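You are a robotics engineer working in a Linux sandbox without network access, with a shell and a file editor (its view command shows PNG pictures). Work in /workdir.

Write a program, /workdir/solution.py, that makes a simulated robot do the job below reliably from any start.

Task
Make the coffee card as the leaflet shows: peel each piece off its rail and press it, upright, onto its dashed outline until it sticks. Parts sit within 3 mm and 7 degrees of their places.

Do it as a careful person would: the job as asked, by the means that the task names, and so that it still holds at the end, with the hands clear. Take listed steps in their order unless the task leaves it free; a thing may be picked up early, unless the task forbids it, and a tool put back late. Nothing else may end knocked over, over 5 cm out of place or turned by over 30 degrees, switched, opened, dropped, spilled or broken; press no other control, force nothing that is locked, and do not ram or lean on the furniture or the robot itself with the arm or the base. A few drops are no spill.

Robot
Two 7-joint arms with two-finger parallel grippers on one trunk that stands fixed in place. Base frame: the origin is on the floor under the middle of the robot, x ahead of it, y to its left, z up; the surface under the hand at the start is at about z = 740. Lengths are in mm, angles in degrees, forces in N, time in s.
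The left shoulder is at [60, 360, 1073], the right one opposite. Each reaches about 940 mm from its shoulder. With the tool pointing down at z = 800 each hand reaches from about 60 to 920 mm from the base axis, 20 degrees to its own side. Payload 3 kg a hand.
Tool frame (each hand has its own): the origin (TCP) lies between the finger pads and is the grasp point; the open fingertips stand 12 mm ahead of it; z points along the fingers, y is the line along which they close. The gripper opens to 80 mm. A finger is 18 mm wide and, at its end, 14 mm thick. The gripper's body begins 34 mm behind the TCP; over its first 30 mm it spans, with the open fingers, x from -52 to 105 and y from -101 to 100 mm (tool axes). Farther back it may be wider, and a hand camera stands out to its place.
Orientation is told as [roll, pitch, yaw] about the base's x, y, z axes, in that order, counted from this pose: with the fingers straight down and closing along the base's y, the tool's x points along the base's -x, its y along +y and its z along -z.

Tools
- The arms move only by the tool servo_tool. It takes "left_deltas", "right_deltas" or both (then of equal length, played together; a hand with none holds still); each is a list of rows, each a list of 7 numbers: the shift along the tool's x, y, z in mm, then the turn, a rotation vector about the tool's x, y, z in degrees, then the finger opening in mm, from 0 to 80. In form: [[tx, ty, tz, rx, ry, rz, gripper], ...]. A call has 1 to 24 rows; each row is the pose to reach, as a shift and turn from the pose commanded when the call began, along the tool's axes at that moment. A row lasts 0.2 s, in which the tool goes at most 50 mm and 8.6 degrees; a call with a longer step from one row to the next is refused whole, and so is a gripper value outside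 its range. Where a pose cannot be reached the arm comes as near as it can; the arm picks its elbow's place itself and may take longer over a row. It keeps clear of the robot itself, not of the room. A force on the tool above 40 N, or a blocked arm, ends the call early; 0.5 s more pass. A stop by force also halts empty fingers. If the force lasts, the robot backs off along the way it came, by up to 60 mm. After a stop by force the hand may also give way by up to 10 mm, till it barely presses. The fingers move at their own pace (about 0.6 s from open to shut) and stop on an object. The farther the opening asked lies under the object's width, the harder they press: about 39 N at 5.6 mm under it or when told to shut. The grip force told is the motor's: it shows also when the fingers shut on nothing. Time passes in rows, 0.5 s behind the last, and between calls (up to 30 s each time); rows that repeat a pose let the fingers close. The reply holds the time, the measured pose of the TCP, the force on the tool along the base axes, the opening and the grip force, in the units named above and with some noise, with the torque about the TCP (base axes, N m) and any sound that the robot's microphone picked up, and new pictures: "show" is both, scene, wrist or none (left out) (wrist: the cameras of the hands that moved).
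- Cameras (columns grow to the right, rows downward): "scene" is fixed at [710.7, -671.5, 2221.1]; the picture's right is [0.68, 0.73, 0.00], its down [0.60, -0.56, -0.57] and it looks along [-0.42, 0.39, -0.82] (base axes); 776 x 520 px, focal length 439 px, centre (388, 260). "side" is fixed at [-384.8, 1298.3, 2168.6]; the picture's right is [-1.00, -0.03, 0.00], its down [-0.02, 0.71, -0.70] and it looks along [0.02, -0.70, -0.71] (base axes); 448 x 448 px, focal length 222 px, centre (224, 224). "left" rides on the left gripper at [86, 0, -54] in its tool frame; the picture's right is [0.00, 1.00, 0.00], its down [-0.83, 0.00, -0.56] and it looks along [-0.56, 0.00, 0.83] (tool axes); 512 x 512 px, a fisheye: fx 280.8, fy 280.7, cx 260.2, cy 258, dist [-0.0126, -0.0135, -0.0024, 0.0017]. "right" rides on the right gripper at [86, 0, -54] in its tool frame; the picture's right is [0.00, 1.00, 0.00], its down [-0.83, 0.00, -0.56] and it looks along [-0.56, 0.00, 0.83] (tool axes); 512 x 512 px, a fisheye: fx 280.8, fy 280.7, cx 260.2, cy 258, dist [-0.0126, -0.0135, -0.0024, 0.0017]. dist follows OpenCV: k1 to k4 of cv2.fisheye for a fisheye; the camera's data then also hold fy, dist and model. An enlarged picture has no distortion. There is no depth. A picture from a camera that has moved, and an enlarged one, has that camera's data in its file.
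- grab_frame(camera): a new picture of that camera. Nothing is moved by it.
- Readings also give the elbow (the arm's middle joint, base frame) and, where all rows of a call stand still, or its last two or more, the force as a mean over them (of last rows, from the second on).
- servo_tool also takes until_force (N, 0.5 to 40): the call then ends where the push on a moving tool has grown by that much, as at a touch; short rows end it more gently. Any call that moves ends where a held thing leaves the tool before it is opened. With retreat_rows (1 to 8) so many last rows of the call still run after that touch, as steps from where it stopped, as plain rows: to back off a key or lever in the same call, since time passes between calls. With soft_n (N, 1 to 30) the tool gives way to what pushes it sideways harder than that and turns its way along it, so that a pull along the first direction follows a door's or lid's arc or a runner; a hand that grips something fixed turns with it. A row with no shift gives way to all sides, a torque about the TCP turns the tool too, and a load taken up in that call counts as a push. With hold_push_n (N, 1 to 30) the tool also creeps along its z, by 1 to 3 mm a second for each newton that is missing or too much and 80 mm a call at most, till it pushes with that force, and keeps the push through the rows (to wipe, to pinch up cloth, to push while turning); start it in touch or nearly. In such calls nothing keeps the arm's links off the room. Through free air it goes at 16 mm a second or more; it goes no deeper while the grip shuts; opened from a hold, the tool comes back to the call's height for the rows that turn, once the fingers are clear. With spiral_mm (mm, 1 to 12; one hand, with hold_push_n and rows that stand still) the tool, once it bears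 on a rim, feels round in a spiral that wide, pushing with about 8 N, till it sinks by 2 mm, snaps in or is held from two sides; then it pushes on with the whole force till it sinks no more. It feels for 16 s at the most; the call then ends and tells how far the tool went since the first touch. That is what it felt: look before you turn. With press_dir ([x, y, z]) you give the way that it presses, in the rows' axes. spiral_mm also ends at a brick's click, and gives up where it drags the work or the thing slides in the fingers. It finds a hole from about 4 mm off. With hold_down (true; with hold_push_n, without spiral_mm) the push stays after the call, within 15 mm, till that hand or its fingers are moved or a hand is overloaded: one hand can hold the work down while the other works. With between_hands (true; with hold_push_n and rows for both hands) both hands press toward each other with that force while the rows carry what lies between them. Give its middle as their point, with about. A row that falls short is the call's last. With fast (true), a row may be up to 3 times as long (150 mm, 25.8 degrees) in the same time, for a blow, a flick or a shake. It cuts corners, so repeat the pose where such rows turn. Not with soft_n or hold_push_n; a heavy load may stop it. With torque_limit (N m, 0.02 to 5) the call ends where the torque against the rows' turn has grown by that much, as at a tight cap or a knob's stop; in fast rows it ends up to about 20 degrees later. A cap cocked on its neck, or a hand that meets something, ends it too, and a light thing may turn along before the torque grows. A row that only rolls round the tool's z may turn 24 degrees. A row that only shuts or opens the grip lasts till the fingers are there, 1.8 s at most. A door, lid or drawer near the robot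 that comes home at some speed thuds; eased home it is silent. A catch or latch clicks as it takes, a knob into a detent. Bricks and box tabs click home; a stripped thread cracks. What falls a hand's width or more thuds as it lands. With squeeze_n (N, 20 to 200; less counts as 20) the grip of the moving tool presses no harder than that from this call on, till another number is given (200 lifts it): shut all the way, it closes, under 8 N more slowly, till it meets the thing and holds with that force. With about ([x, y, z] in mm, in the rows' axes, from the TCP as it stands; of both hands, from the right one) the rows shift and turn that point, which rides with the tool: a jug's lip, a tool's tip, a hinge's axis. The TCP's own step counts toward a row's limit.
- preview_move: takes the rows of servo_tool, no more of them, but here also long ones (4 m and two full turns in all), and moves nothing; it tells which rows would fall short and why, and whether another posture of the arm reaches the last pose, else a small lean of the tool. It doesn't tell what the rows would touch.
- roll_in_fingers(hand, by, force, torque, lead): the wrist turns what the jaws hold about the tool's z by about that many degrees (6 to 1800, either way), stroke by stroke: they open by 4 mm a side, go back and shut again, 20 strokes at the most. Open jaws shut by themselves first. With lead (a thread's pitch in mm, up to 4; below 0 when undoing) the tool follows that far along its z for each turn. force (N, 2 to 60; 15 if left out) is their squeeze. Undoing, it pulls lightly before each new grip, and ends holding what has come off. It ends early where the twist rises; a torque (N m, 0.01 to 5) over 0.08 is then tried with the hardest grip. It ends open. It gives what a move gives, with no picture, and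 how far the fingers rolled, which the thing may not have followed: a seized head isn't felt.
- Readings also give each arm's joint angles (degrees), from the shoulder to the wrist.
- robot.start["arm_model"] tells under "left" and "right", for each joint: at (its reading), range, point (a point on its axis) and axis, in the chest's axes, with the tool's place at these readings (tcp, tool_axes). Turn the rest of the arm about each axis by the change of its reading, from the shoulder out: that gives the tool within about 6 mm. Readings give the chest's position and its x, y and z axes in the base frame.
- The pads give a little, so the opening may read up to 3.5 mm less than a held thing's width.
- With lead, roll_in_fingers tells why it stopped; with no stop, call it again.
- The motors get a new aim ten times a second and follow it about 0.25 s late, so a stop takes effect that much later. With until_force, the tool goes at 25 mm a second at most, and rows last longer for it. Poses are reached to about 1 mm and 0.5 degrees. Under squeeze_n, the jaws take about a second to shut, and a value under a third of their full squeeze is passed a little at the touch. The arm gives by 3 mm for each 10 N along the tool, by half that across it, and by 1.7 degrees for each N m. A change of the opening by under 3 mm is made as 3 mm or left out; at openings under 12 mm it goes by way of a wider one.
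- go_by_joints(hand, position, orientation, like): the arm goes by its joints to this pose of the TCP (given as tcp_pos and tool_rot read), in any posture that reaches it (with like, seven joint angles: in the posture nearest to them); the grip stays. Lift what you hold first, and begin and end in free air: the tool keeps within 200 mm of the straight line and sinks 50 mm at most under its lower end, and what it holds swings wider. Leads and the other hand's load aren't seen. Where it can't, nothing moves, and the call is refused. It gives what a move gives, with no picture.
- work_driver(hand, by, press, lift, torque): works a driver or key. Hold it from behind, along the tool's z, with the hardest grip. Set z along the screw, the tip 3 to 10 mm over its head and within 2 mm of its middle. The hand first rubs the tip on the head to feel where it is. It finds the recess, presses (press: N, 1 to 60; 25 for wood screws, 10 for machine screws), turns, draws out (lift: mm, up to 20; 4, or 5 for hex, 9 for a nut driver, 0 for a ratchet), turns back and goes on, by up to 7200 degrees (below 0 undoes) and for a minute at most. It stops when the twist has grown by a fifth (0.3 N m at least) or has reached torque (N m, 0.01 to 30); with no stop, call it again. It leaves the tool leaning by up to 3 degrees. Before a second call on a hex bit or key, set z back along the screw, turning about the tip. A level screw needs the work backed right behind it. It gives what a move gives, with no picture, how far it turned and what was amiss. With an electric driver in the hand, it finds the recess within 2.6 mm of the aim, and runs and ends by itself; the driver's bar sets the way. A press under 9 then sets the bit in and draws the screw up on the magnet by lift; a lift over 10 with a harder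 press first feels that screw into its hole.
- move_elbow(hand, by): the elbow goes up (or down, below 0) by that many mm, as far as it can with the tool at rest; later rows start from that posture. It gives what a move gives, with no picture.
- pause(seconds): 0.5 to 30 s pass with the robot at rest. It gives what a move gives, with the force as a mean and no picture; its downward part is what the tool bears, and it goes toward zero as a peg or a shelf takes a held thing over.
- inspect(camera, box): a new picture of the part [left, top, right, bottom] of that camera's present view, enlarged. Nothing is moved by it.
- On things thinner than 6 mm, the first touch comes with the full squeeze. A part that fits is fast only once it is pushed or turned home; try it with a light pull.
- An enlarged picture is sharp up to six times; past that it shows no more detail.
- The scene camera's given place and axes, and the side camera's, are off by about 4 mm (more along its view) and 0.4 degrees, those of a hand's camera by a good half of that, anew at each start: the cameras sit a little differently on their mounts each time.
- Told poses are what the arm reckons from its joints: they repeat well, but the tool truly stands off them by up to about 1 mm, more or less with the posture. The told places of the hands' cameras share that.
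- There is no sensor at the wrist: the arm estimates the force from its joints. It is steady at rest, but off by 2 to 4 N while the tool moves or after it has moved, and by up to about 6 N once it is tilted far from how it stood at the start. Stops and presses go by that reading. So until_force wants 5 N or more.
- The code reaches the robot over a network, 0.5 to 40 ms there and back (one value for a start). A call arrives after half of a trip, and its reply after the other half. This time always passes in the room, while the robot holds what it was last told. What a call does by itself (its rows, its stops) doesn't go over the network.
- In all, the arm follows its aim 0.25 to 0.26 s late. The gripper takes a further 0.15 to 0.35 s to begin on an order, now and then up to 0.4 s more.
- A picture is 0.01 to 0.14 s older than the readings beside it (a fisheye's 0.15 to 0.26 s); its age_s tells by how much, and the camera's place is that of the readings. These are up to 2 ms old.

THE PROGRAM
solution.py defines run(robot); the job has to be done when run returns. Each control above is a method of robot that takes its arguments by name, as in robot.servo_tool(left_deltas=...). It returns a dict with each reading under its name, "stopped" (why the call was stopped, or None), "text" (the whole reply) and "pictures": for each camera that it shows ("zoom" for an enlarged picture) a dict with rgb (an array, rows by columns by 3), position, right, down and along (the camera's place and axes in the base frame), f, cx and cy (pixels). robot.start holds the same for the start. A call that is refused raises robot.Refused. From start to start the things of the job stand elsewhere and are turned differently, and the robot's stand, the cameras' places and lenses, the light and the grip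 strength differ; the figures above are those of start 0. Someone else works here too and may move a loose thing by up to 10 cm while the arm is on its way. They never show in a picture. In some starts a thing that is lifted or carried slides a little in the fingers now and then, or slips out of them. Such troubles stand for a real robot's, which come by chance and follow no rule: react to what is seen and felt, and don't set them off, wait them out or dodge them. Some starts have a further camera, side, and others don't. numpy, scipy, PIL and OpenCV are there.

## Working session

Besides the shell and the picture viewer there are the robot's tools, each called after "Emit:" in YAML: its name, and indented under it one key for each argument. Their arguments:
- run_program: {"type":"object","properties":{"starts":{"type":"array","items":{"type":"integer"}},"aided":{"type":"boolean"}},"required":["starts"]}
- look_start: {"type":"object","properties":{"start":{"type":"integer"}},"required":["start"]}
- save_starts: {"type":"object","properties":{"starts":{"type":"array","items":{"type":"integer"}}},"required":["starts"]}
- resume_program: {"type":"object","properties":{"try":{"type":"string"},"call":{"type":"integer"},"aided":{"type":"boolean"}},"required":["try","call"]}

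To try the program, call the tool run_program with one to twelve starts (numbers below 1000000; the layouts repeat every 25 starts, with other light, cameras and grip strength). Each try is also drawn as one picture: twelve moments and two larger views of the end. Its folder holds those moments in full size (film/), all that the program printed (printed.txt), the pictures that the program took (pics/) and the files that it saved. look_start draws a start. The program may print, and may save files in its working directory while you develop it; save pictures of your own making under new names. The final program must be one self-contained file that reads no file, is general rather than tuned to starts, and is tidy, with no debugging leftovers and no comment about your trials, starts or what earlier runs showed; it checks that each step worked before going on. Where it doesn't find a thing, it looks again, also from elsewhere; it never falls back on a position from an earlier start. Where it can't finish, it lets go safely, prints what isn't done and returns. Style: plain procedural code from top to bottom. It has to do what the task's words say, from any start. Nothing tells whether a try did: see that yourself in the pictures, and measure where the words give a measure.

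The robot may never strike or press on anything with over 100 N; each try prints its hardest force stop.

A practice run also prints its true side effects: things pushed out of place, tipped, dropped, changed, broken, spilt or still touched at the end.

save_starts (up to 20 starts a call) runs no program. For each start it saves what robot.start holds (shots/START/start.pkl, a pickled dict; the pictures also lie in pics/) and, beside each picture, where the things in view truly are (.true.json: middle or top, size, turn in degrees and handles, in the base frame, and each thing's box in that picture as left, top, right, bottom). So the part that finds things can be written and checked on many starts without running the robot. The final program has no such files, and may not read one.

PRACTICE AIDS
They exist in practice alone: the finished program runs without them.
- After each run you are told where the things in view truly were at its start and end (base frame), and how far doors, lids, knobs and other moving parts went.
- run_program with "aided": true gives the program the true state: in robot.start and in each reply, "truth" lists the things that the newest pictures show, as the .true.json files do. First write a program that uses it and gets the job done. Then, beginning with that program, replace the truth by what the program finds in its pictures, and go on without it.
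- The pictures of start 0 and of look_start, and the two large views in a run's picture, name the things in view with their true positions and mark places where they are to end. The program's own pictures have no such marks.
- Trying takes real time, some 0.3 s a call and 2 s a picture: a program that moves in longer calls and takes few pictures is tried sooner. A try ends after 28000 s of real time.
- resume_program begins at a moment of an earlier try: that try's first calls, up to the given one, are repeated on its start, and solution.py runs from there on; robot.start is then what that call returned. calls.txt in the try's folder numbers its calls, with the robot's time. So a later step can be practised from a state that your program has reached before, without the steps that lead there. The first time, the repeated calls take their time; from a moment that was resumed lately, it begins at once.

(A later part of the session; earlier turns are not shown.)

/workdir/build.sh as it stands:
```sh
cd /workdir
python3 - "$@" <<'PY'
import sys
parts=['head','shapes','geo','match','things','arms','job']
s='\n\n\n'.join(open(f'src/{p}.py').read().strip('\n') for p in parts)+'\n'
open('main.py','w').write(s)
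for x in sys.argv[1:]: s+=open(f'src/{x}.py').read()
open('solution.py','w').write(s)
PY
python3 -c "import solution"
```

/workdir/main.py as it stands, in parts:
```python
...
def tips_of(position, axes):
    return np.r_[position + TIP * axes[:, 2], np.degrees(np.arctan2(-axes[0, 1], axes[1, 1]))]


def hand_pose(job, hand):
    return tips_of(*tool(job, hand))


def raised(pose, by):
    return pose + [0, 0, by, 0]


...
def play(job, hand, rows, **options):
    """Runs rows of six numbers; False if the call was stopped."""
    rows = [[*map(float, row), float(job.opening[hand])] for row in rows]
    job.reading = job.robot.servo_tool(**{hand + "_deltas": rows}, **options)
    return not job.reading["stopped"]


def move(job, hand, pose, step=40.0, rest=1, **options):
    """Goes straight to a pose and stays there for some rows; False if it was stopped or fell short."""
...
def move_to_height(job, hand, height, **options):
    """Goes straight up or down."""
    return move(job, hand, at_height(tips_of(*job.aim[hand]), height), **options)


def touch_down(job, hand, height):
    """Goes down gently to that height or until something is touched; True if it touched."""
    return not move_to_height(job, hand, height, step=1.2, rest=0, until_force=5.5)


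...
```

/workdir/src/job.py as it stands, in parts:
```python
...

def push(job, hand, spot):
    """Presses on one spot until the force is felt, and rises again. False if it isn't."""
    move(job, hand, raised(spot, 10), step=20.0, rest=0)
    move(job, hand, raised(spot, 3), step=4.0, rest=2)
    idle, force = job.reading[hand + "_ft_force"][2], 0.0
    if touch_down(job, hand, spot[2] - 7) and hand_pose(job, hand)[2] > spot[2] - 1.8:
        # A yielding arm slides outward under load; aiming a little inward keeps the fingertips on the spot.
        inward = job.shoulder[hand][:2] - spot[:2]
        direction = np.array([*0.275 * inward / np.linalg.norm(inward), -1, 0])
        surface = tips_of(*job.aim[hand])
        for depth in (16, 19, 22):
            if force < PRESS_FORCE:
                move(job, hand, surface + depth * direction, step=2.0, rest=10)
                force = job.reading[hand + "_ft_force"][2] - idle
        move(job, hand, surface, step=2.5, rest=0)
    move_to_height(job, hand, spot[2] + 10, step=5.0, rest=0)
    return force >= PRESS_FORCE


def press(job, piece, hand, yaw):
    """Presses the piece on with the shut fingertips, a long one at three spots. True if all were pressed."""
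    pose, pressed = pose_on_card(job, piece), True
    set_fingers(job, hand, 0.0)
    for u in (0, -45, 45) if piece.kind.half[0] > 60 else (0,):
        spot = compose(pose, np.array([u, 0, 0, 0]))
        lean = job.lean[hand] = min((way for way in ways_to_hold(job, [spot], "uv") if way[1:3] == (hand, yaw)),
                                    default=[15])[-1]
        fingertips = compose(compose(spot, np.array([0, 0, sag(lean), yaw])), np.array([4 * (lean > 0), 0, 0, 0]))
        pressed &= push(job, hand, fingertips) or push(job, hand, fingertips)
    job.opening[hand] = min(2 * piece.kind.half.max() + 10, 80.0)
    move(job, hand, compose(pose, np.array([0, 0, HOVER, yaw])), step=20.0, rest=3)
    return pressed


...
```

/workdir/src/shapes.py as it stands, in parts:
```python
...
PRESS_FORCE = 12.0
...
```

```bash
cd /workdir && python3 - <<'EOF'
s=open('/workdir/src/job.py').read()
old=s[s.index('def push(job, hand, spot):'):s.index('def press(job, piece, hand, yaw):')]
new='''def push(job, hand, spot):
    """Presses firmly on one spot, then dabs it ever more lightly, and rises again. False if no force is felt."""
    move(job, hand, raised(spot, 10), step=20.0, rest=0)
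    move(job, hand, raised(spot, 3), step=4.0, rest=2)
    idle, force = job.reading[hand + "_ft_force"][2], 0.0
    if touch_down(job, hand, spot[2] - 7) and hand_pose(job, hand)[2] > spot[2] - 1.8:
        # A yielding arm slides outward under load; aiming a little inward keeps the fingertips on the spot.
        inward = job.shoulder[hand][:2] - spot[:2]
        direction = np.array([*0.29 * inward / np.linalg.norm(inward), -1, 0])
        surface = tips_of(*job.aim[hand])
        move(job, hand, surface + PRESS_DEPTH * direction, step=1.0, rest=5)
        force = job.reading[hand + "_ft_force"][2] - idle
        move(job, hand, surface - 1.5 * direction, step=1.0, rest=1)

        # Firm fingertips can drag the glue loose again; light ones cannot.
        way = np.r_[job.aim[hand][1].T @ direction[:3], 0, 0, 0]
        for depth in DAB_DEPTHS:
            play(job, hand, np.outer([0.3, 0.55, 0.8, *[1] * 7, 0.8, 0.55, 0.3, 0], (depth + 1.5) * way))
    move_to_height(job, hand, spot[2] + 10, step=5.0, rest=0)
    return force >= PRESS_FORCE


'''
open('/workdir/src/job.py','w').write(s.replace(old,new))
s=open('/workdir/src/shapes.py').read()
print([l for l in s.split('\n') if 'PRESS' in l])
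import re
s=re.sub(r'PRESS_FORCE = .*\n','PRESS_DEPTH, PRESS_FORCE = 7.0, 6.0\nDAB_DEPTHS = (3.0, 2.2, 1.5)\n',s)
open('/workdir/src/shapes.py','w').write(s)
EOF
grep -rn "PRESS_FORCE" src/*.py | cut -c1-120; sh build.sh devtail blowtail
```

```text
['PRESS_FORCE = 12.0']
src/job.py:233:    return force >= PRESS_FORCE
src/shapes.py:95:PRESS_DEPTH, PRESS_FORCE = 7.0, 6.0
```

Emit:
run_program:
  starts: [15,16,17,18]

```text
start 15: the program ran to its end; ended at 885 s after 547 calls; force stops 0; side effects: none; picture: runs/050_start15/film.png
truly, at the start (base frame, mm): tan ribbed panel middle [730.0, 285.0, 760.0], turned -90.0 degrees; white lower panel middle [635.0, 285.0, 760.0], turned -90.0 degrees; red cup cutout middle [645.0, -165.0, 761.0], turned -90.0 degrees; steam cutout middle [730.0, -166.0, 761.0], turned -90.0 degrees; teal cup cutout middle [645.0, -220.0, 761.0], turned -90.0 degrees; steam cutout middle [730.0, -221.0, 761.0], turned -90.0 degrees; yellow cup cutout middle [645.0, -110.0, 761.0], turned -90.0 degrees; steam cutout middle [730.0, -111.0, 761.0], turned -90.0 degrees; oval coffee label middle [820.0, 330.0, 761.0], turned -90.0 degrees; pink greeting banner middle [820.0, 240.0, 761.0], turned -90.0 degrees; large brown card middle [730.0, 60.0, 751.0], turned -90.0 degrees; green project board middle [730.0, 60.0, 749.0], turned -90.0 degrees
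truly, at the end (base frame, mm): tan ribbed panel middle [760.0, 26.0, 753.0], turned -90.0 degrees; white lower panel middle [699.0, 25.0, 753.0], turned -90.0 degrees; red cup cutout middle [705.0, 92.0, 755.0], turned -90.0 degrees; steam cutout middle [751.0, -1.0, 755.0], turned -90.0 degrees; small heart cutout middle [705.0, 3.0, 758.0], turned -89.0 degrees; teal cup cutout middle [705.0, -3.0, 755.0], turned -90.0 degrees; steam cutout middle [751.0, -38.0, 755.0], turned -90.0 degrees; small heart cutout middle [704.0, 93.0, 758.0], turned -89.0 degrees; yellow cup cutout middle [705.0, -40.0, 755.0], turned -90.0 degrees; steam cutout middle [751.0, 93.0, 755.0], turned -89.0 degrees; small heart cutout middle [704.0, -38.0, 758.0], turned -91.0 degrees; oval coffee label middle [705.0, 44.0, 755.0], turned -90.0 degrees; pink greeting banner middle [772.0, 46.0, 755.0], turned -90.0 degrees; large brown card middle [730.0, 25.0, 751.0], turned -90.0 degrees; green project board middle [730.0, 25.0, 749.0], turned -90.0 degrees; coffee card leaflet middle [1016.0, 49.0, 873.0], turned -92.0 degrees
board [  1. -36.] slips 0:0.6 1:0.1 2:0.5 3:0.1 4:0.1 5:0.1 6:0.1 7:0.0 8:0.1 9:0.1 10:0.0 11:3.7 12:0.0
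S LINEFAIL S S

start 16: the program ran to its end; ended at 868 s after 523 calls; force stops 0; side effects: none; picture: runs/050_start16/film.png
truly, at the start (base frame, mm): tan ribbed panel middle [680.0, 335.0, 760.0], turned -90.0 degrees; white lower panel middle [585.0, 335.0, 760.0], turned -90.0 degrees; red cup cutout middle [595.0, -115.0, 761.0], turned -90.0 degrees; steam cutout middle [680.0, -116.0, 761.0], turned -90.0 degrees; small heart cutout middle [760.0, -115.0, 761.0], turned -90.0 degrees; teal cup cutout middle [595.0, -170.0, 761.0], turned -90.0 degrees; steam cutout middle [680.0, -171.0, 761.0], turned -90.0 degrees; small heart cutout middle [760.0, -170.0, 761.0], turned -90.0 degrees; yellow cup cutout middle [595.0, -60.0, 761.0], turned -90.0 degrees; steam cutout middle [680.0, -61.0, 761.0], turned -90.0 degrees; small heart cutout middle [760.0, -60.0, 761.0], turned -90.0 degrees; oval coffee label middle [770.0, 380.0, 761.0], turned -90.0 degrees; pink greeting banner middle [770.0, 290.0, 761.0], turned -90.0 degrees; green project board middle [680.0, 110.0, 749.0], turned -90.0 degrees; large brown card middle [680.0, 110.0, 751.0], turned -90.0 degrees
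truly, at the end (base frame, mm): tan ribbed panel middle [707.0, 76.0, 753.0], turned -90.0 degrees; white lower panel middle [646.0, 75.0, 753.0], turned -90.0 degrees; red cup cutout middle [651.0, 140.0, 755.0], turned -90.0 degrees; steam cutout middle [698.0, 49.0, 755.0], turned -90.0 degrees; small heart cutout middle [652.0, 141.0, 758.0], turned -88.0 degrees; teal cup cutout middle [652.0, 47.0, 755.0], turned -90.0 degrees; steam cutout middle [699.0, 11.0, 755.0], turned -90.0 degrees; small heart cutout middle [652.0, 49.0, 758.0], turned -90.0 degrees; yellow cup cutout middle [652.0, 10.0, 755.0], turned -90.0 degrees; steam cutout middle [697.0, 142.0, 755.0], turned -90.0 degrees; small heart cutout middle [652.0, 12.0, 758.0], turned -91.0 degrees; oval coffee label middle [652.0, 94.0, 755.0], turned -90.0 degrees; pink greeting banner middle [718.0, 95.0, 755.0], turned -89.0 degrees; large brown card middle [677.0, 75.0, 751.0], turned -90.0 degrees; green project board middle [677.0, 74.0, 749.0], turned -90.0 degrees; blue project board middle [785.0, 110.0, 581.0], turned -90.0 degrees
board [ -1. -36.] slips 0:0.1 1:0.0 2:0.0 3:0.1 4:0.1 5:0.1 6:0.1 7:0.1 8:0.1 9:0.1 10:0.0 11:0.0 12:0.0
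S S

start 17: the program ran to its end; ended at 857 s after 524 calls; force stops 0; side effects: none; picture: runs/050_start17/film.png
truly, at the start (base frame, mm): tan ribbed panel middle [680.0, 335.0, 760.0], turned -90.0 degrees; white lower panel middle [585.0, 335.0, 760.0], turned -90.0 degrees; red cup cutout middle [595.0, -115.0, 761.0], turned -90.0 degrees; steam cutout middle [680.0, -116.0, 761.0], turned -90.0 degrees; teal cup cutout middle [595.0, -170.0, 761.0], turned -90.0 degrees; steam cutout middle [680.0, -171.0, 761.0], turned -90.0 degrees; yellow cup cutout middle [595.0, -60.0, 761.0], turned -90.0 degrees; steam cutout middle [680.0, -61.0, 761.0], turned -90.0 degrees; oval coffee label middle [770.0, 380.0, 761.0], turned -90.0 degrees; pink greeting banner middle [770.0, 290.0, 761.0], turned -90.0 degrees; large brown card middle [680.0, 110.0, 751.0], turned -90.0 degrees; green project board middle [680.0, 110.0, 749.0], turned -90.0 degrees
truly, at the end (base frame, mm): tan ribbed panel middle [711.0, 78.0, 753.0], turned -90.0 degrees; white lower panel middle [650.0, 77.0, 753.0], turned -90.0 degrees; red cup cutout middle [656.0, 144.0, 755.0], turned -91.0 degrees; steam cutout middle [701.0, 51.0, 755.0], turned -90.0 degrees; small heart cutout middle [654.0, 51.0, 758.0], turned -89.0 degrees; teal cup cutout middle [655.0, 49.0, 755.0], turned -90.0 degrees; steam cutout middle [702.0, 14.0, 755.0], turned -90.0 degrees; small heart cutout middle [655.0, 14.0, 758.0], turned -91.0 degrees; yellow cup cutout middle [655.0, 13.0, 755.0], turned -91.0 degrees; steam cutout middle [702.0, 143.0, 755.0], turned -91.0 degrees; small heart cutout middle [655.0, 145.0, 758.0], turned -90.0 degrees; oval coffee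 label middle [655.0, 96.0, 755.0], turned -90.0 degrees; pink greeting banner middle [723.0, 97.0, 755.0], turned -89.0 degrees; large brown card middle [680.0, 77.0, 751.0], turned -90.0 degrees; green project board middle [680.0, 77.0, 749.0], turned -90.0 degrees; coffee card leaflet middle [956.0, 81.0, 873.0], turned -90.0 degrees
board [  1. -32.] slips 0:0.2 1:0.2 2:0.2 3:0.1 4:0.0 5:0.0 6:0.0 7:0.1 8:0.1 9:0.1 10:0.0 11:0.0 12:0.0
S SLID(-0.6,-1.1,-9) S

start 18: the program ran to its end; ended at 852 s after 529 calls; force stops 0; side effects: none; picture: runs/050_start18/film.png
truly, at the start (base frame, mm): tan ribbed panel middle [680.0, 335.0, 760.0], turned -90.0 degrees; white lower panel middle [585.0, 335.0, 760.0], turned -90.0 degrees; red cup cutout middle [595.0, -115.0, 761.0], turned -90.0 degrees; steam cutout middle [680.0, -116.0, 761.0], turned -90.0 degrees; teal cup cutout middle [595.0, -170.0, 761.0], turned -90.0 degrees; steam cutout middle [680.0, -171.0, 761.0], turned -90.0 degrees; yellow cup cutout middle [595.0, -60.0, 761.0], turned -90.0 degrees; steam cutout middle [680.0, -61.0, 761.0], turned -90.0 degrees; oval coffee label middle [770.0, 380.0, 761.0], turned -90.0 degrees; pink greeting banner middle [770.0, 290.0, 761.0], turned -90.0 degrees; large brown card middle [680.0, 110.0, 751.0], turned -90.0 degrees; green project board middle [680.0, 110.0, 749.0], turned -90.0 degrees
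truly, at the end (base frame, mm): tan ribbed panel middle [709.0, 80.0, 753.0], turned -90.0 degrees; white lower panel middle [648.0, 79.0, 753.0], turned -90.0 degrees; red cup cutout middle [654.0, 146.0, 755.0], turned -90.0 degrees; steam cutout middle [700.0, 53.0, 755.0], turned -90.0 degrees; small heart cutout middle [654.0, 17.0, 758.0], turned -89.0 degrees; teal cup cutout middle [654.0, 51.0, 755.0], turned -90.0 degrees; steam cutout middle [701.0, 16.0, 755.0], turned -89.0 degrees; small heart cutout middle [655.0, 54.0, 758.0], turned -91.0 degrees; yellow cup cutout middle [654.0, 15.0, 755.0], turned -90.0 degrees; steam cutout middle [700.0, 146.0, 755.0], turned -90.0 degrees; small heart cutout middle [653.0, 150.0, 758.0], turned -90.0 degrees; oval coffee label middle [655.0, 98.0, 755.0], turned -89.0 degrees; pink greeting banner middle [721.0, 99.0, 755.0], turned -89.0 degrees; large brown card middle [678.0, 79.0, 751.0], turned -90.0 degrees; green project board middle [678.0, 78.0, 749.0], turned -90.0 degrees; coffee card leaflet middle [942.0, 98.0, 873.0], turned -90.0 degrees
board [ -1. -31.] slips 0:0.5 1:0.5 2:0.1 3:0.2 4:0.1 5:0.1 6:0.0 7:0.2 8:0.3 9:0.1 10:3.4 11:0.0 12:0.0
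S S
```

```bash
cd /workdir && ls && cat build.sh && wc -l src/*.py && cat src/job.py
```

```text
body.py
build.sh
dev.py
errs.py
lib.py
main.py
mont.py
my
pf.py
pics
pp.py
pq.py
replay.py
rp.py
runs
shapes_dev.py
shots
solution.py
src
src_019
start0
t10.py
t11.py
t12.py
t13.py
t14.py
t15.py
t16.py
t17.py
t18.py
t19.py
t2.py
t20.py
t21.py
t22.py
t23.py
t24.py
t25.py
t26.py
t27.py
t28.py
t3.py
t30.py
t31.py
t4.py
t5.py
t6.py
t7.py
t8.py
t9.py
t_pad.py
cd /workdir
python3 - "$@" <<'PY'
import sys
parts=['head','shapes','geo','match','things','arms','job']
s='\n\n\n'.join(open(f'src/{p}.py').read().strip('\n') for p in parts)+'\n'
open('main.py','w').write(s)
for x in sys.argv[1:]: s+=open(f'src/{x}.py').read()
open('solution.py','w').write(s)
PY
python3 -c "import solution"
  170 src/arms.py
   31 src/blowtail.py
   94 src/bondtail.py
   89 src/devtail.py
    5 src/exp1.py
  156 src/exptail.py
   63 src/geo.py
    9 src/head.py
  306 src/job.py
   24 src/lifttail.py
  118 src/match.py
  298 src/rig.py
   97 src/shapes.py
   98 src/things.py
 1558 total
# ---------------------------------------------------------------- the job

def overlook(job, hand):
    """Brings the hand's camera high over the board, trying from several places. False if the board isn't seen."""
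    for elsewhere in ([0, 0], [0, 200], [0, -200], [-100, 0]):
        middle = job.board[:2] + elsewhere
        for _ in range(2):
            travel(job, hand, np.array([min(middle[0], 750) - 20, middle[1], job.mat + 310, 0]), 0.0)
            board, whole = find_board(take_picture(job, hand), job.mat)
            if board is None:
                break
            if whole and np.linalg.norm(board[:2] - middle) < 70:
                job.board = board
                return True
            middle = board[:2]
    return False


def survey(job, hand):
    """Looks over the whole board for the card and for every piece that isn't stuck on yet. False without the card."""
    if not overlook(job, hand):
        return False
    pictures = [take_picture(job, hand, corners(compose(job.board, np.r_[BOARD * [u, v], 0, 0]), BOARD / [5.6, 3.6]))
                for u in (0, -1 / 3, 1 / 3) for v in (-1 / 4, 1 / 4)]
    for reach, swing, least in ((40, 3, SURE_FIT), (110, 15, GOOD_FIT)):
        score, card = fit(pictures, job.card, raised(job.board, 1), reach, swing, depth=6, count=2)[0]
        if score > least:
            job.card_pose = brought_to(pictures[0], card, job.mat + 1)
            names = {piece.name for piece in job.pieces if not piece.stuck}
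            job.loose = {name: find_loose(job, pictures, name) for name in names}
            return True
    return False


def find_loose(job, pictures, name):
    """The poses of the loose pieces of one kind: upright as on their rails or, failing that, turned any way."""
    same = [piece for piece in job.pieces if piece.name == name]
    taken = [pose_on_card(job, piece) for piece in same if piece.stuck]
    piece, poses = same[-1], []
    guess = raised(job.board, RAIL_HEIGHT + piece.kind.thickness)
    for swing, depth, least in ((3, 2.5, SURE_FIT), (20, 8, SURE_FIT), (piece.kind.swing, 8, GOOD_FIT)):
        if len(taken + poses) < len(same):
            for pose in find(pictures, piece, guess, BOARD / 2, swing, depth, len(same) + 6, least):
                pose = brought_to(pictures[0], pose, guess[2])
                if all(np.linalg.norm((pose - other)[:2]) > 12 for other in taken + poses):
                    poses.append(pose)
    return poses[:len(same) - len(taken)]


def choose(job, piece):
    """Which loose piece to take for this outline, one astray on the card first, and by which hand, yaw and lean."""
    place = pose_on_card(job, piece)
    ways = [(not over_card(job, pose), cost, index, hand, yaw, lean)
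            for index, pose in enumerate(job.loose.get(piece.name, ()))
            for cost, hand, yaw, lean in ways_to_hold(job, [pose, place], piece.kind.across)]
    return min(ways)[2:] if ways else None


def holding(job, hand, width):
    return abs(job.reading[hand + "_finger_gap"] - width + 0.5) < 2.5 and job.reading[hand + "_grip_force"] > 5


def hover(job, hand, pose, yaw, lean, width):
    """Brings the open fingers over a piece, ready to take it."""
    job.opening[hand] = width + 6
    return travel(job, hand, at_height(pose + [0, 0, 0, yaw], job.mat + RAIL_HEIGHT + HOVER), lean)


def pick_up(job, piece, pose, hand, yaw, width):
    """Pinches the piece by its edges and peels it off. Gives its pose relative to the hand, or None."""
    thickness, grasp, lean = piece.kind.thickness, np.array([0, 0, 0, yaw]), job.lean[hand]
    picture = take_picture(job, hand, corners(pose, piece.kind.half + 15))
    fits = find([picture], piece, at_height(pose, job.mat + 5 + thickness), 14, 8, depth=6)
    if not fits:
        return None
    on_rail = fits[0][2] - thickness - job.mat > RAIL_HEIGHT / 2 and not over_card(job, fits[0])
    pose = brought_to(picture, fits[0], job.mat + (RAIL_HEIGHT if on_rail else 3) + thickness)

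    # The fingertips feel for what the piece lies on; where they straddle its rail, they find the mat.
    move(job, hand, raised(compose(pose, grasp), 10), step=12.0, rest=0)
    move_to_height(job, hand, pose[2] + 2 + sag(lean), step=5.0, rest=0, until_force=8)
    if not touch_down(job, hand, job.mat - 6):
        return None
    touch = hand_pose(job, hand)[2]
    if on_rail and touch - sag(lean) > job.mat + RAIL_HEIGHT / 2:
        bottom = touch - sag(lean, RAIL_WIDTH)
    else:
        bottom = touch - sag(lean) + RAIL_HEIGHT * on_rail
    if on_rail and abs(bottom - RAIL_HEIGHT - job.mat) < 1.8:
        job.mat = job.mat_felt[hand] = bottom - RAIL_HEIGHT
    pose = brought_to(picture, fits[0], bottom + thickness)

    move(job, hand, at_height(compose(pose, grasp), max(bottom - 0.5, touch + 0.2)), step=4.0, rest=0)
    set_fingers(job, hand, width + 2)
    set_fingers(job, hand, width - 2)
    held = relative(hand_pose(job, hand), pose)
    if not holding(job, hand, width):
        return None
    move_to_height(job, hand, bottom + 4, step=1.5, rest=0)
    move_to_height(job, hand, job.mat + RAIL_HEIGHT + HOVER, step=8.0, rest=0)
    return held if holding(job, hand, width) else None


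def picture_of_outline(job, hand, piece, pose):
    """A picture of the piece at that pose and of the parent around its outline."""
    limit = piece.parent.kind.half + 8
    around = (piece.slot[:2] + np.array(rectangle(*piece.kind.half + 45))).clip(-limit, limit)
    return take_picture(job, hand, np.vstack([on_face(pose_on_card(job, piece.parent), around),
                                              corners(pose, piece.kind.half + 6)]))


def find_parent(job, picture, piece, leave_out=None):
    """Finds what the piece goes on, and with it where the card lies now. False if it isn't seen."""
    guess = pose_on_card(job, piece.parent)
    parent = track(picture, piece.parent, guess, 3, GOOD_FIT, leave_out)
    if parent is not None:
        job.card_pose = compose(parent, relative(guess, job.card_pose))
    return parent is not None


def find_held(job, picture, piece, hand, held):
    """The piece's pose relative to the hand, as it may have slid. Marks what the piece hides in the picture."""
    tips = hand_pose(job, hand)
    pose = track(picture, piece, compose(tips, held), 12, FAIR_FIT)
    held = held if pose is None else relative(tips, pose)
    picture["blind"].append((raised(compose(tips, held), -1.5), -piece.kind.half - 3, piece.kind.half + 3))
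    return held


def under_fingers(piece):
    """What the fingertips come down over when the piece is laid down: its parent and any close neighbours."""
    footprint = np.where([axis == piece.kind.across[0] for axis in "uv"], piece.kind.half + TIP_WIDTH, TIP_WIDTH / 2)
    return [piece.parent] + [other for other in piece.parent.children if other.stuck
                             and (np.abs(other.slot - piece.slot)[:2] < footprint + other.kind.half).all()]


def release_pose(job, piece, held, hand):
    """Where the hand has the piece right over its outline, with neither it nor the fingertips quite touching."""
    pose = compose(pose_on_card(job, piece), inverse(held))
    floor = max(pose_on_card(job, other)[2] for other in under_fingers(piece))
    return at_height(pose, max(pose[2], floor + sag(job.lean[hand])) + 0.6)


def line_up(job, piece, held, hand, width):
    """Carries the piece low to its outline and looks at both; for a card that has moved it looks from higher up.

    Gives the piece's pose relative to the hand, or None if it slipped out or was put back for want of the outline.
    """
    origin = hand_pose(job, hand)
    for height in (HOVER, HOVER + 15, 5 * HOVER, HOVER):
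        above = raised(release_pose(job, piece, held, hand), height)
        if piece.parent is job.card:
            # A panel hides much of the card; from over the card's middle, both of its long edges show.
            above[:2] += job.card_pose[:2] - pose_on_card(job, piece)[:2]
        travel(job, hand, above, job.lean[hand], step=25.0)
        if not holding(job, hand, width):
            return None
        if height < 2 * HOVER:
            picture = picture_of_outline(job, hand, piece, compose(hand_pose(job, hand), held))
            held = find_held(job, picture, piece, hand, held)
            if find_parent(job, picture, piece):
                return held
        else:
            picture = take_picture(job, hand)
            find_held(job, picture, piece, hand, held)
            score, card = fit([picture], job.card, pose_on_card(job, job.card), 120, 15, count=5)[0]
            job.card_pose = card if score > GOOD_FIT else job.card_pose
    travel(job, hand, origin, job.lean[hand], step=25.0)
    touch_down(job, hand, job.mat + RAIL_HEIGHT / 2)
    return None


def lay_down(job, piece, held, hand, width):
    """Lowers the piece, makes sure that it hasn't slid in the fingers, and sets it on its outline."""
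    move(job, hand, raised(release_pose(job, piece, held, hand), 14), step=8.0, rest=0)
    for _ in range(3):
        move(job, hand, raised(release_pose(job, piece, held, hand), 3.5), step=4.0, rest=2)
        if not holding(job, hand, width):
            return False
        picture = take_picture(job, hand, corners(compose(hand_pose(job, hand), held), piece.kind.half + 12))
        now = find_held(job, picture, piece, hand, held)
        if close_to(now, held, 1.2, 3):
            break
        held = now
    move(job, hand, release_pose(job, piece, held, hand), step=1.2, rest=0, until_force=5.5)
    return True


def transfer(job, piece, pose, hand, yaw, width):
    """Takes the piece from where it lies to its outline. The fingers end open and clear, whatever happens."""
    held = pick_up(job, piece, pose, hand, yaw, width)
    if held is not None:
        held = line_up(job, piece, held, hand, width)
    laid = held is not None and lay_down(job, piece, held, hand, width)
    set_fingers(job, hand, width + 6)
    move_to_height(job, hand, job.mat + RAIL_HEIGHT + HOVER, step=8.0, rest=2)
    return laid


def check_place(job, piece, hand):
    """Measures how the piece lies on its parent, from a second place if need be. False if either isn't seen."""
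    piece.offset = None
    for _ in range(2):
        picture = picture_of_outline(job, hand, piece, pose_on_card(job, piece))
        if find_parent(job, picture, piece, leave_out=piece):
            for pose in find([picture], piece, pose_on_card(job, piece), 10, 15):
                piece.offset = relative(pose_on_card(job, piece.parent), pose)
                return True
        job.opening[hand] = 80.0
        move(job, hand, compose(hand_pose(job, hand), np.array([0, 0, 15, 0])), step=10.0, rest=3)
    return False


def push(job, hand, spot):
    """Presses firmly on one spot, then dabs it ever more lightly, and rises again. False if no force is felt."""
    move(job, hand, raised(spot, 10), step=20.0, rest=0)
    move(job, hand, raised(spot, 3), step=4.0, rest=2)
    idle, force = job.reading[hand + "_ft_force"][2], 0.0
    if touch_down(job, hand, spot[2] - 7) and hand_pose(job, hand)[2] > spot[2] - 1.8:
        # A yielding arm slides outward under load; aiming a little inward keeps the fingertips on the spot.
        inward = job.shoulder[hand][:2] - spot[:2]
        direction = np.array([*0.29 * inward / np.linalg.norm(inward), -1, 0])
        surface = tips_of(*job.aim[hand])
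        move(job, hand, surface + PRESS_DEPTH * direction, step=1.0, rest=5)
        force = job.reading[hand + "_ft_force"][2] - idle
        move(job, hand, surface - 1.5 * direction, step=1.0, rest=1)

        # Firm fingertips can drag the glue loose again; light ones cannot.
        way = np.r_[job.aim[hand][1].T @ direction[:3], 0, 0, 0]
        for depth in DAB_DEPTHS:
            play(job, hand, np.outer([0.3, 0.55, 0.8, *[1] * 7, 0.8, 0.55, 0.3, 0], (depth + 1.5) * way))
    move_to_height(job, hand, spot[2] + 10, step=5.0, rest=0)
    return force >= PRESS_FORCE


def press(job, piece, hand, yaw):
    """Presses the piece on with the shut fingertips, a long one at three spots. True if all were pressed."""
    pose, pressed = pose_on_card(job, piece), True
    set_fingers(job, hand, 0.0)
    for u in (0, -45, 45) if piece.kind.half[0] > 60 else (0,):
        spot = compose(pose, np.array([u, 0, 0, 0]))
        lean = job.lean[hand] = min((way for way in ways_to_hold(job, [spot], "uv") if way[1:3] == (hand, yaw)),
                                    default=[15])[-1]
        fingertips = compose(compose(spot, np.array([0, 0, sag(lean), yaw])), np.array([4 * (lean > 0), 0, 0, 0]))
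        pressed &= push(job, hand, fingertips) or push(job, hand, fingertips)
    job.opening[hand] = min(2 * piece.kind.half.max() + 10, 80.0)
    move(job, hand, compose(pose, np.array([0, 0, HOVER, yaw])), step=20.0, rest=3)
    return pressed


def add_piece(job, piece):
    """Gets one piece onto its outline and sticks it on; where a step fails, looks over the board and tries anew."""
    hand, lies_off = "left", False
    for attempt in range(8):
        way, seen = choose(job, piece), False
        if way:
            index, hand, yaw, lean = way
            pose = job.loose[piece.name].pop(index)
            width = 2 * piece.kind.half[1 if yaw % 180 == 0 else 0]
            there = not lies_off and close_to(pose, pose_on_card(job, piece), 6, 10)
            seen = (hover(job, hand, pose, yaw, lean, width)
                    and (there or transfer(job, piece, pose, hand, yaw, width)) and check_place(job, piece, hand))
        lies_off = seen and not close_to(piece.offset, piece.slot, min(1.9 + 0.3 * attempt, 2.7), 4 + 0.3 * attempt)
        if lies_off:
            job.loose[piece.name].append(pose_on_card(job, piece))
        elif seen and press(job, piece, hand, yaw) and check_place(job, piece, hand):
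            piece.stuck = True
            return True
        else:
            survey(job, hand)
        piece.offset = None
    return False


def run(robot):
    start = robot.start
    card = new_piece("card")
    pieces = []
    for name, onto, u, v in LEAFLET:
        pieces.append(new_piece(name, next(piece for piece in [card, *pieces] if piece.name == onto), (u, v)))
    shoulder = {hand: np.array(start["chest position"])
                + np.array(start["arm_model"][hand]["point"][0]) @ np.array(start["chest axes"]) for hand in SIDES}
    between_hands = (np.array(start["left_tcp_pos"]) + start["right_tcp_pos"]) / 2
    job = SimpleNamespace(robot=robot, reading=start, shoulder=shoulder, card=card, pieces=pieces, card_pose=None,
                          loose={}, mat=TABLE_TOP + BOARD_HEIGHT, board=between_hands + [150, 0, 0], parked=set(),
                          opening=dict.fromkeys(SIDES, 80.0), lean=dict.fromkeys(SIDES, 0.0), mount={}, mount_error={})
    job.aim = {hand: tool(job, hand) for hand in SIDES}
    job.mat_felt = dict.fromkeys(SIDES, job.mat)
    try:
        for hand in SIDES:
            if not calibrate(job, hand):
                park(job, hand)
                calibrate(job, hand)
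        if survey(job, "left") or survey(job, "right"):
            for piece in pieces:
                if not add_piece(job, piece):
                    break
    except robot.Refused as refusal:
        print("The robot refused a move:", refusal)
    for hand in SIDES:
        park(job, hand)
    for piece in pieces:
        if not piece.stuck:
            print(f"Not done: the {piece.name} isn't stuck on the {piece.parent.name}.")
        elif not close_to(piece.offset, piece.slot, 3, 7):
            print(f"Not done: the {piece.name} sticks off its outline.")
```

```bash
cd /workdir && cat src/head.py src/arms.py src/devtail.py src/blowtail.py
```

```text
"""Makes the coffee card: peels every piece off its rail and presses it onto its dashed outline."""
from types import SimpleNamespace

import cv2
import numpy as np
from scipy.ndimage import map_coordinates
from scipy.optimize import minimize
from scipy.spatial.transform import Rotation

# ---------------------------------------------------------------- the arms
# A hand's pose is the point between its fingertips and its yaw; lean tips it away from its camera.

def tool_axes(angles):
    return Rotation.from_euler("xyz", angles, degrees=True).as_matrix() @ POINTING_DOWN


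def tool(job, hand):
    return np.array(job.reading[hand + "_tcp_pos"], float), tool_axes(job.reading[hand + "_tool_rot"])


def tips_of(position, axes):
    return np.r_[position + TIP * axes[:, 2], np.degrees(np.arctan2(-axes[0, 1], axes[1, 1]))]


def hand_pose(job, hand):
    return tips_of(*tool(job, hand))


def raised(pose, by):
    return pose + [0, 0, by, 0]


def at_height(pose, height):
    return raised(pose, height - pose[2])


def sag(lean, width=TIP_WIDTH):
    """How far the middle of a leaning fingertip stays above a support of that width."""
    return width / 2 * np.sin(np.radians(lean))


def play(job, hand, rows, **options):
    """Runs rows of six numbers; False if the call was stopped."""
    rows = [[*map(float, row), float(job.opening[hand])] for row in rows]
    job.reading = job.robot.servo_tool(**{hand + "_deltas": rows}, **options)
    return not job.reading["stopped"]


def move(job, hand, pose, step=40.0, rest=1, **options):
    """Goes straight to a pose and stays there for some rows; False if it was stopped or fell short."""
    position, axes = job.aim[hand]
    goal = tool_axes([0, -job.lean[hand], pose[3]])
    way = pose[:3] - TIP * goal[:, 2] - position
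    turn = Rotation.from_matrix(axes.T @ goal).as_rotvec(degrees=True)
    count = min(int(max(np.linalg.norm(way) / step, np.linalg.norm(turn) / 8)) + 1, 24 - rest)
    rows = [np.r_[axes.T @ way, turn] * min(k / count, 1) for k in range(1, count + rest + 1)]
    through = play(job, hand, rows, **options)

    # Rows count from the pose last commanded: keep track of it, and let the readings draw out what drifts.
    gone = tool(job, hand)[0] - position
    part = 1.0 if through else np.clip(gone @ way / (way @ way + 1e-9), 0, 1)
    miss = gone - part * way
    if np.linalg.norm(miss[:2]) > 5 + abs(miss[2]) / 3:
        job.aim[hand] = tool(job, hand)
        return False
    job.aim[hand] = (position + part * way + 0.25 * miss * (np.linalg.norm(miss) < 2.5),
                     axes @ Rotation.from_rotvec(part * turn, degrees=True).as_matrix())
    return through


def move_to_height(job, hand, height, **options):
    """Goes straight up or down."""
    return move(job, hand, at_height(tips_of(*job.aim[hand]), height), **options)


def touch_down(job, hand, height):
    """Goes down gently to that height or until something is touched; True if it touched."""
    return not move_to_height(job, hand, height, step=1.2, rest=0, until_force=5.5)


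def set_fingers(job, hand, opening):
    job.opening[hand] = min(opening, 80.0)
    play(job, hand, np.zeros((2, 6)))


def lift_clear(job, hand):
    """Rises straight up to where the fingertips pass over everything on the board."""
    if hand_pose(job, hand)[2] < job.mat + HOVER - 5:
        move_to_height(job, hand, job.mat + HOVER + 5, step=10.0)


def park(job, hand):
    if hand not in job.parked:
        lift_clear(job, hand)
        job.lean[hand] = 0.0
        move(job, hand, np.array([*job.shoulder[hand][:2] + [400, 120 * SIDES[hand]], job.mat + 250, 0]))
        job.parked.add(hand)


def travel(job, hand, pose, lean, step=40.0):
    """Takes a hand to a pose above the board, with the other hand out of the way."""
    for other in SIDES.keys() - {hand}:
        park(job, other)
    job.parked.discard(hand)
    lift_clear(job, hand)
    job.lean[hand], job.mat = lean, job.mat_felt[hand]
    for _ in range(3):
        if move(job, hand, pose, step, rest=3) and np.linalg.norm((hand_pose(job, hand) - pose)[:3]) < 2:
            return True
        job.aim[hand] = tool(job, hand)
        if job.reading["stopped"]:
            break
    return False


def ways_to_hold(job, poses, across):
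    """The ways for one hand to have a piece at all these poses, as (cost, hand, yaw to the piece, lean)."""
    for hand, side in SIDES.items():
        for rank, axis in enumerate(across):
            for yaw in (0, 180) if axis == "v" else (90, -90):
                twist = max(abs(wrapped(pose[3] + yaw + 45 * side)) for pose in poses)
                for lean in (0, 5, 10, 15):
                    back = WRIST * np.sin(np.radians(lean))
                    spare = REACH - max(
                        np.linalg.norm(pose[:2] - turned([back, 0], pose[3] + yaw) - job.shoulder[hand][:2])
                        for pose in poses)
                    cost = lean + 4 * rank + max(twist - 60, 0) / 3 + max(12 - spare, 0) - spare / 100
                    if spare > 0:
                        yield cost, hand, yaw, lean


# ---------------------------------------------------------------- the hand cameras

def pad_model(eye):
    parts = []
    for outline in (PAD, PAD * [1, -1, 1]):
        for start, end in zip(outline[:-1], outline[1:]):
            along = np.diff(seen_at(eye, np.array([start, end]), 0.0), axis=0)[0]
            count = int(2 * np.linalg.norm(along))
            parts.append(np.c_[np.linspace(start, end, count, endpoint=False),
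                               np.tile([*turned(along, 90), 1, 0], (count, 1))])
    return np.vstack(parts)


def calibrate(job, hand):
    """Works out where the hand's camera truly sits, from where it sees the pads of the open fingers."""
    picture = job.robot.grab_frame(camera=hand)["pictures"][hand]
    position, axes = tool(job, hand)
    mount = dict(picture, position=axes.T @ (picture["position"] - position),
                 **{axis: axes.T @ picture[axis] for axis in CAMERA_AXES})
    level = dict(mount, **{key: POINTING_DOWN @ mount[key] for key in ("position", *CAMERA_AXES)})
    score, pads = match([level], lambda pose, eye: pad_model(eye), np.zeros(4), 10, 0, 10)[0]
    job.mount[hand], job.mount_error[hand] = mount, POINTING_DOWN @ pads[:3]
    return score > GOOD_FIT


def take_picture(job, hand, points=None):
    """A picture from the hand's camera, enlarged around the points if there are any."""
    position, axes = tool(job, hand)
    error = axes @ job.mount_error[hand]
    if points is None:
        picture = job.robot.grab_frame(camera=hand)["pictures"][hand]
    else:
        mount = job.mount[hand]
        pixels = project(dict(mount, position=position + axes @ mount["position"] - error,
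                              **{axis: axes @ mount[axis] for axis in CAMERA_AXES}), points)
        size = min(mount["rgb"].shape[:2])
        low, high = pixels.min(0).clip(0, size), pixels.max(0).clip(0, size)
        half = max((high - low).max() / 2, size / 12)
        middle = ((low + high) / 2).clip(half, size - half)
        box = [int(edge) for edge in (*middle - half, *middle + half)]
        picture = job.robot.inspect(camera=hand, box=box)["pictures"]["zoom"]
    tips, gap = hand_pose(job, hand), job.reading[hand + "_finger_gap"] / 2 + 2
    blind = [(tips, (-13, gap), (1e4, 1e4)), (tips, (-13, -1e4), (1e4, -gap)), (tips, (100, -1e4), (1e4, 1e4))]
    return dict(picture, position=picture["position"] - error, blind=blind)


def corners(pose, half):
    return on_face(pose, rectangle(*half))


# ======================= development only
import time as _time
_log = []
_J = [None]
def L(*a):
    t = _J[0].reading.get('clock', 0) if _J[0] else 0
    _log.append('%6.1f ' % t + ' '.join(str(np.round(x, 2).tolist()) if isinstance(x, (np.ndarray, float, np.floating)) else str(x) for x in a))
    open('log.txt', 'a').write(_log[-1] + '\n')
_npic = [0]; _goal = [None]
_match = match
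_last = [None]
def match(pictures, model_at, guess, reach, swing, depth, count=1):
    t = _time.process_time(); r = _match(pictures, model_at, guess, reach, swing, depth, count)
    _last[0] = ([round(float(f[0]), 2) for f in r], r[0][1], 'dz', r[0][1][2] - guess[2], 'guess', guess, 't %.1f' % (_time.process_time() - t))
    return r
_fit = fit
def fit(pictures, piece, *a, **k):
    r = _fit(pictures, piece, *a, **k)
    L('    fit', piece.name, 'pic', _npic[0], *_last[0])
    return r
_ll = looks_like
def looks_like(pictures, piece, pose):
    r = _ll(pictures, piece, pose)
    if not r and len(pictures) == 1: L('    colour rejected', piece.name)
    return r
_fh = find_held
def find_held(job, picture, piece, hand, held):
    r = _fh(job, picture, piece, hand, held)
    L('    held', piece.name, 'pic', _npic[0], 'shift', r - held, 'now', r)
    if not close_to(r, held, 2.5, 5): _ev('SLID(%.1f,%.1f,%.0f)' % tuple(relative(held, r)[[0, 1, 3]]))
    if r is held: _ev('HELD?')
    return r
_take = take_picture
def take_picture(job, hand, points=None):
    p = _take(job, hand, points); _npic[0] += 1
    import pickle
    pickle.dump({k: v for k, v in p.items() if k != 'rgb'}, open('p%03d.pkl' % _npic[0], 'wb'))
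    return p
_play = play
def play(job, hand, rows, **o):
    _J[0] = job
    ok = _play(job, hand, rows, **o); r = job.reading
    L('        ', hand[0], len(rows), np.round(hand_pose(job, hand), 1), 'err', np.round(hand_pose(job, hand) - _goal[0], 1) if _goal[0] is not None else '', 'F', r[hand + '_ft_force'], 'gap', r[hand + '_finger_gap'], r[hand + '_grip_force'], (r['stopped'] or '').replace('the force on the tool changed by as much as was asked', 'TOUCH').split('; the commanded')[0][:160], ('SOUND ' + str(r['sound'])) if r.get('sound') else '')
    return ok
_move = move
def move(job, hand, pose, step=40.0, rest=1, **o):
    _goal[0] = pose; return _move(job, hand, pose, step, rest, **o)
_sum = []
def _wrap(name, show):
    f = globals()[name]
    def g(*a, **k):
        _J[0] = a[0]; L(' ', name, '...'); r = f(*a, **k); L(' ', name, '=>', *show(a, r)); return r
    globals()[name] = g
def _ev(s):
    _sum.append(s); open('sum.txt', 'w').write(' '.join(_sum) + '\n'); return s
_wrap('calibrate', lambda a, r: (r, _last[0][0], a[0].mount_error[a[1]]))
_wrap('survey', lambda a, r: (r, _ev('S' if r else 'S!'), a[0].board, {k: len(v) for k, v in a[0].loose.items()}))
_wrap('choose', lambda a, r: (_ev('\n' + a[1].name + ' ' + (('%s/%d/%d' % (r[1][0], r[2], r[3])) if r else 'NONE')),))
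_wrap('pick_up', lambda a, r: (r, 'mat', a[0].mat, _ev('PICKFAIL') if r is None else ''))
_wrap('line_up', lambda a, r: (r, _ev('LINEFAIL') if r is None else ''))
_wrap('lay_down', lambda a, r: (r, _ev('LAYFAIL') if not r else ''))
_wrap('check_place', lambda a, r: (r, _ev('UNSEEN' if not r else '%.1f,%.1f,%.1f' % tuple((a[1].offset - a[1].slot)[[0, 1, 3]]))))
_wrap('press', lambda a, r: (r, _ev('P' if r else 'PRESSFAIL')))
_st = {}
_rp = release_pose
def release_pose(job, piece, held, hand):
    r = _rp(job, piece, held, hand); _st['goal'] = r; _st['slot'] = pose_on_card(job, piece); return r
_ld = lay_down
def lay_down(job, piece, held, hand, width):
    r = _ld(job, piece, held, hand, width); _st['tips'] = hand_pose(job, hand) if r else None; return r
_cp = check_place
def check_place(job, piece, hand):
    r = _cp(job, piece, hand)
    if r and _st.get('tips') is not None:
        g, t = _st['goal'], _st.pop('tips'); s1, s2, p = _st['slot'], compose(pose_on_card(job, piece.parent), piece.slot), pose_on_card(job, piece)
        T = lambda d: np.round(turned(d[:2], -g[3]) * [-1, 1], 2)
        L('  ERR', piece.name.replace(' ', '_'), hand, round(g[3]), job.lean[hand], 'arm', *T(t - g), 'held', *T(p - compose(t, relative(g, s1))), 'parent', *T(s1 - s2), 'total', *T(p - s2), 'turn', wrapped(p[3] - s2[3]), 'dz', t[2] - g[2])
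    return r
_run = run
def run(robot):
    t = _time.time()
    try:
        _run(robot)
        if 'after' in globals(): after(_J[0])
    finally:
        L('END real', _time.time() - t)
        print(' '.join(x.strip() for x in _sum if 'FAIL' in x or 'UNSEEN' in x or 'NONE' in x or x[0] in 'SH'))


def offsets(job, hand='left'):
    out = {}
    for i, p in enumerate(job.pieces):
        if not p.stuck: continue
        keep = p.offset
        ways = [w for w in ways_to_hold(job, [pose_on_card(job, p)], 'v') if w[1:3] == (hand, 0)]
        lean = min(ways, default=[15])[-1]
        job.opening[hand] = 80; travel(job, hand, at_height(pose_on_card(job, p) - [10, 0, 0, 0], job.mat + 38), lean)
        if _cp(job, p, hand): out[i] = p.offset.copy()
        else: p.offset = keep
    return out


def blow(job, speed=50., hand='left'):
    overlook(job, hand); board = job.board
    end = compose(board, np.array([-330., 0, 0, 0])); g = np.array([end[0], end[1] + 110, job.mat - 7.5, -90.])
    lean = min([w for w in ways_to_hold(job, [g], 'v') if w[1:3] == (hand, 0)], default=[15])[-1]
    job.opening[hand] = 0; travel(job, hand, raised(g, 50), lean); move(job, hand, g, step=12., rest=2)
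    move(job, hand, g + [0, -135, 0, 0], step=speed + 18, rest=2, fast=True)
    L('BLOW', hand_pose(job, hand) - g, job.reading['stopped'])
    job.aim[hand] = tool(job, hand); move(job, hand, hand_pose(job, hand) + [0, 15, 0, 0], step=10.); lift_clear(job, hand); move_to_height(job, hand, job.mat + 80)
    job.opening[hand] = 80; old = job.board.copy(); survey(job, hand)
    return job.board - old


def after(job):
    if not any(p.stuck for p in job.pieces): return
    a = offsets(job); moved = blow(job); b = offsets(job)
    print('board', np.round(moved[:2]), 'slips', ' '.join('%d:%.1f' % (i, np.linalg.norm((a[i] - b[i])[:2])) if i in a and i in b else '%d:?' % i for i, p in enumerate(job.pieces) if p.stuck))
```

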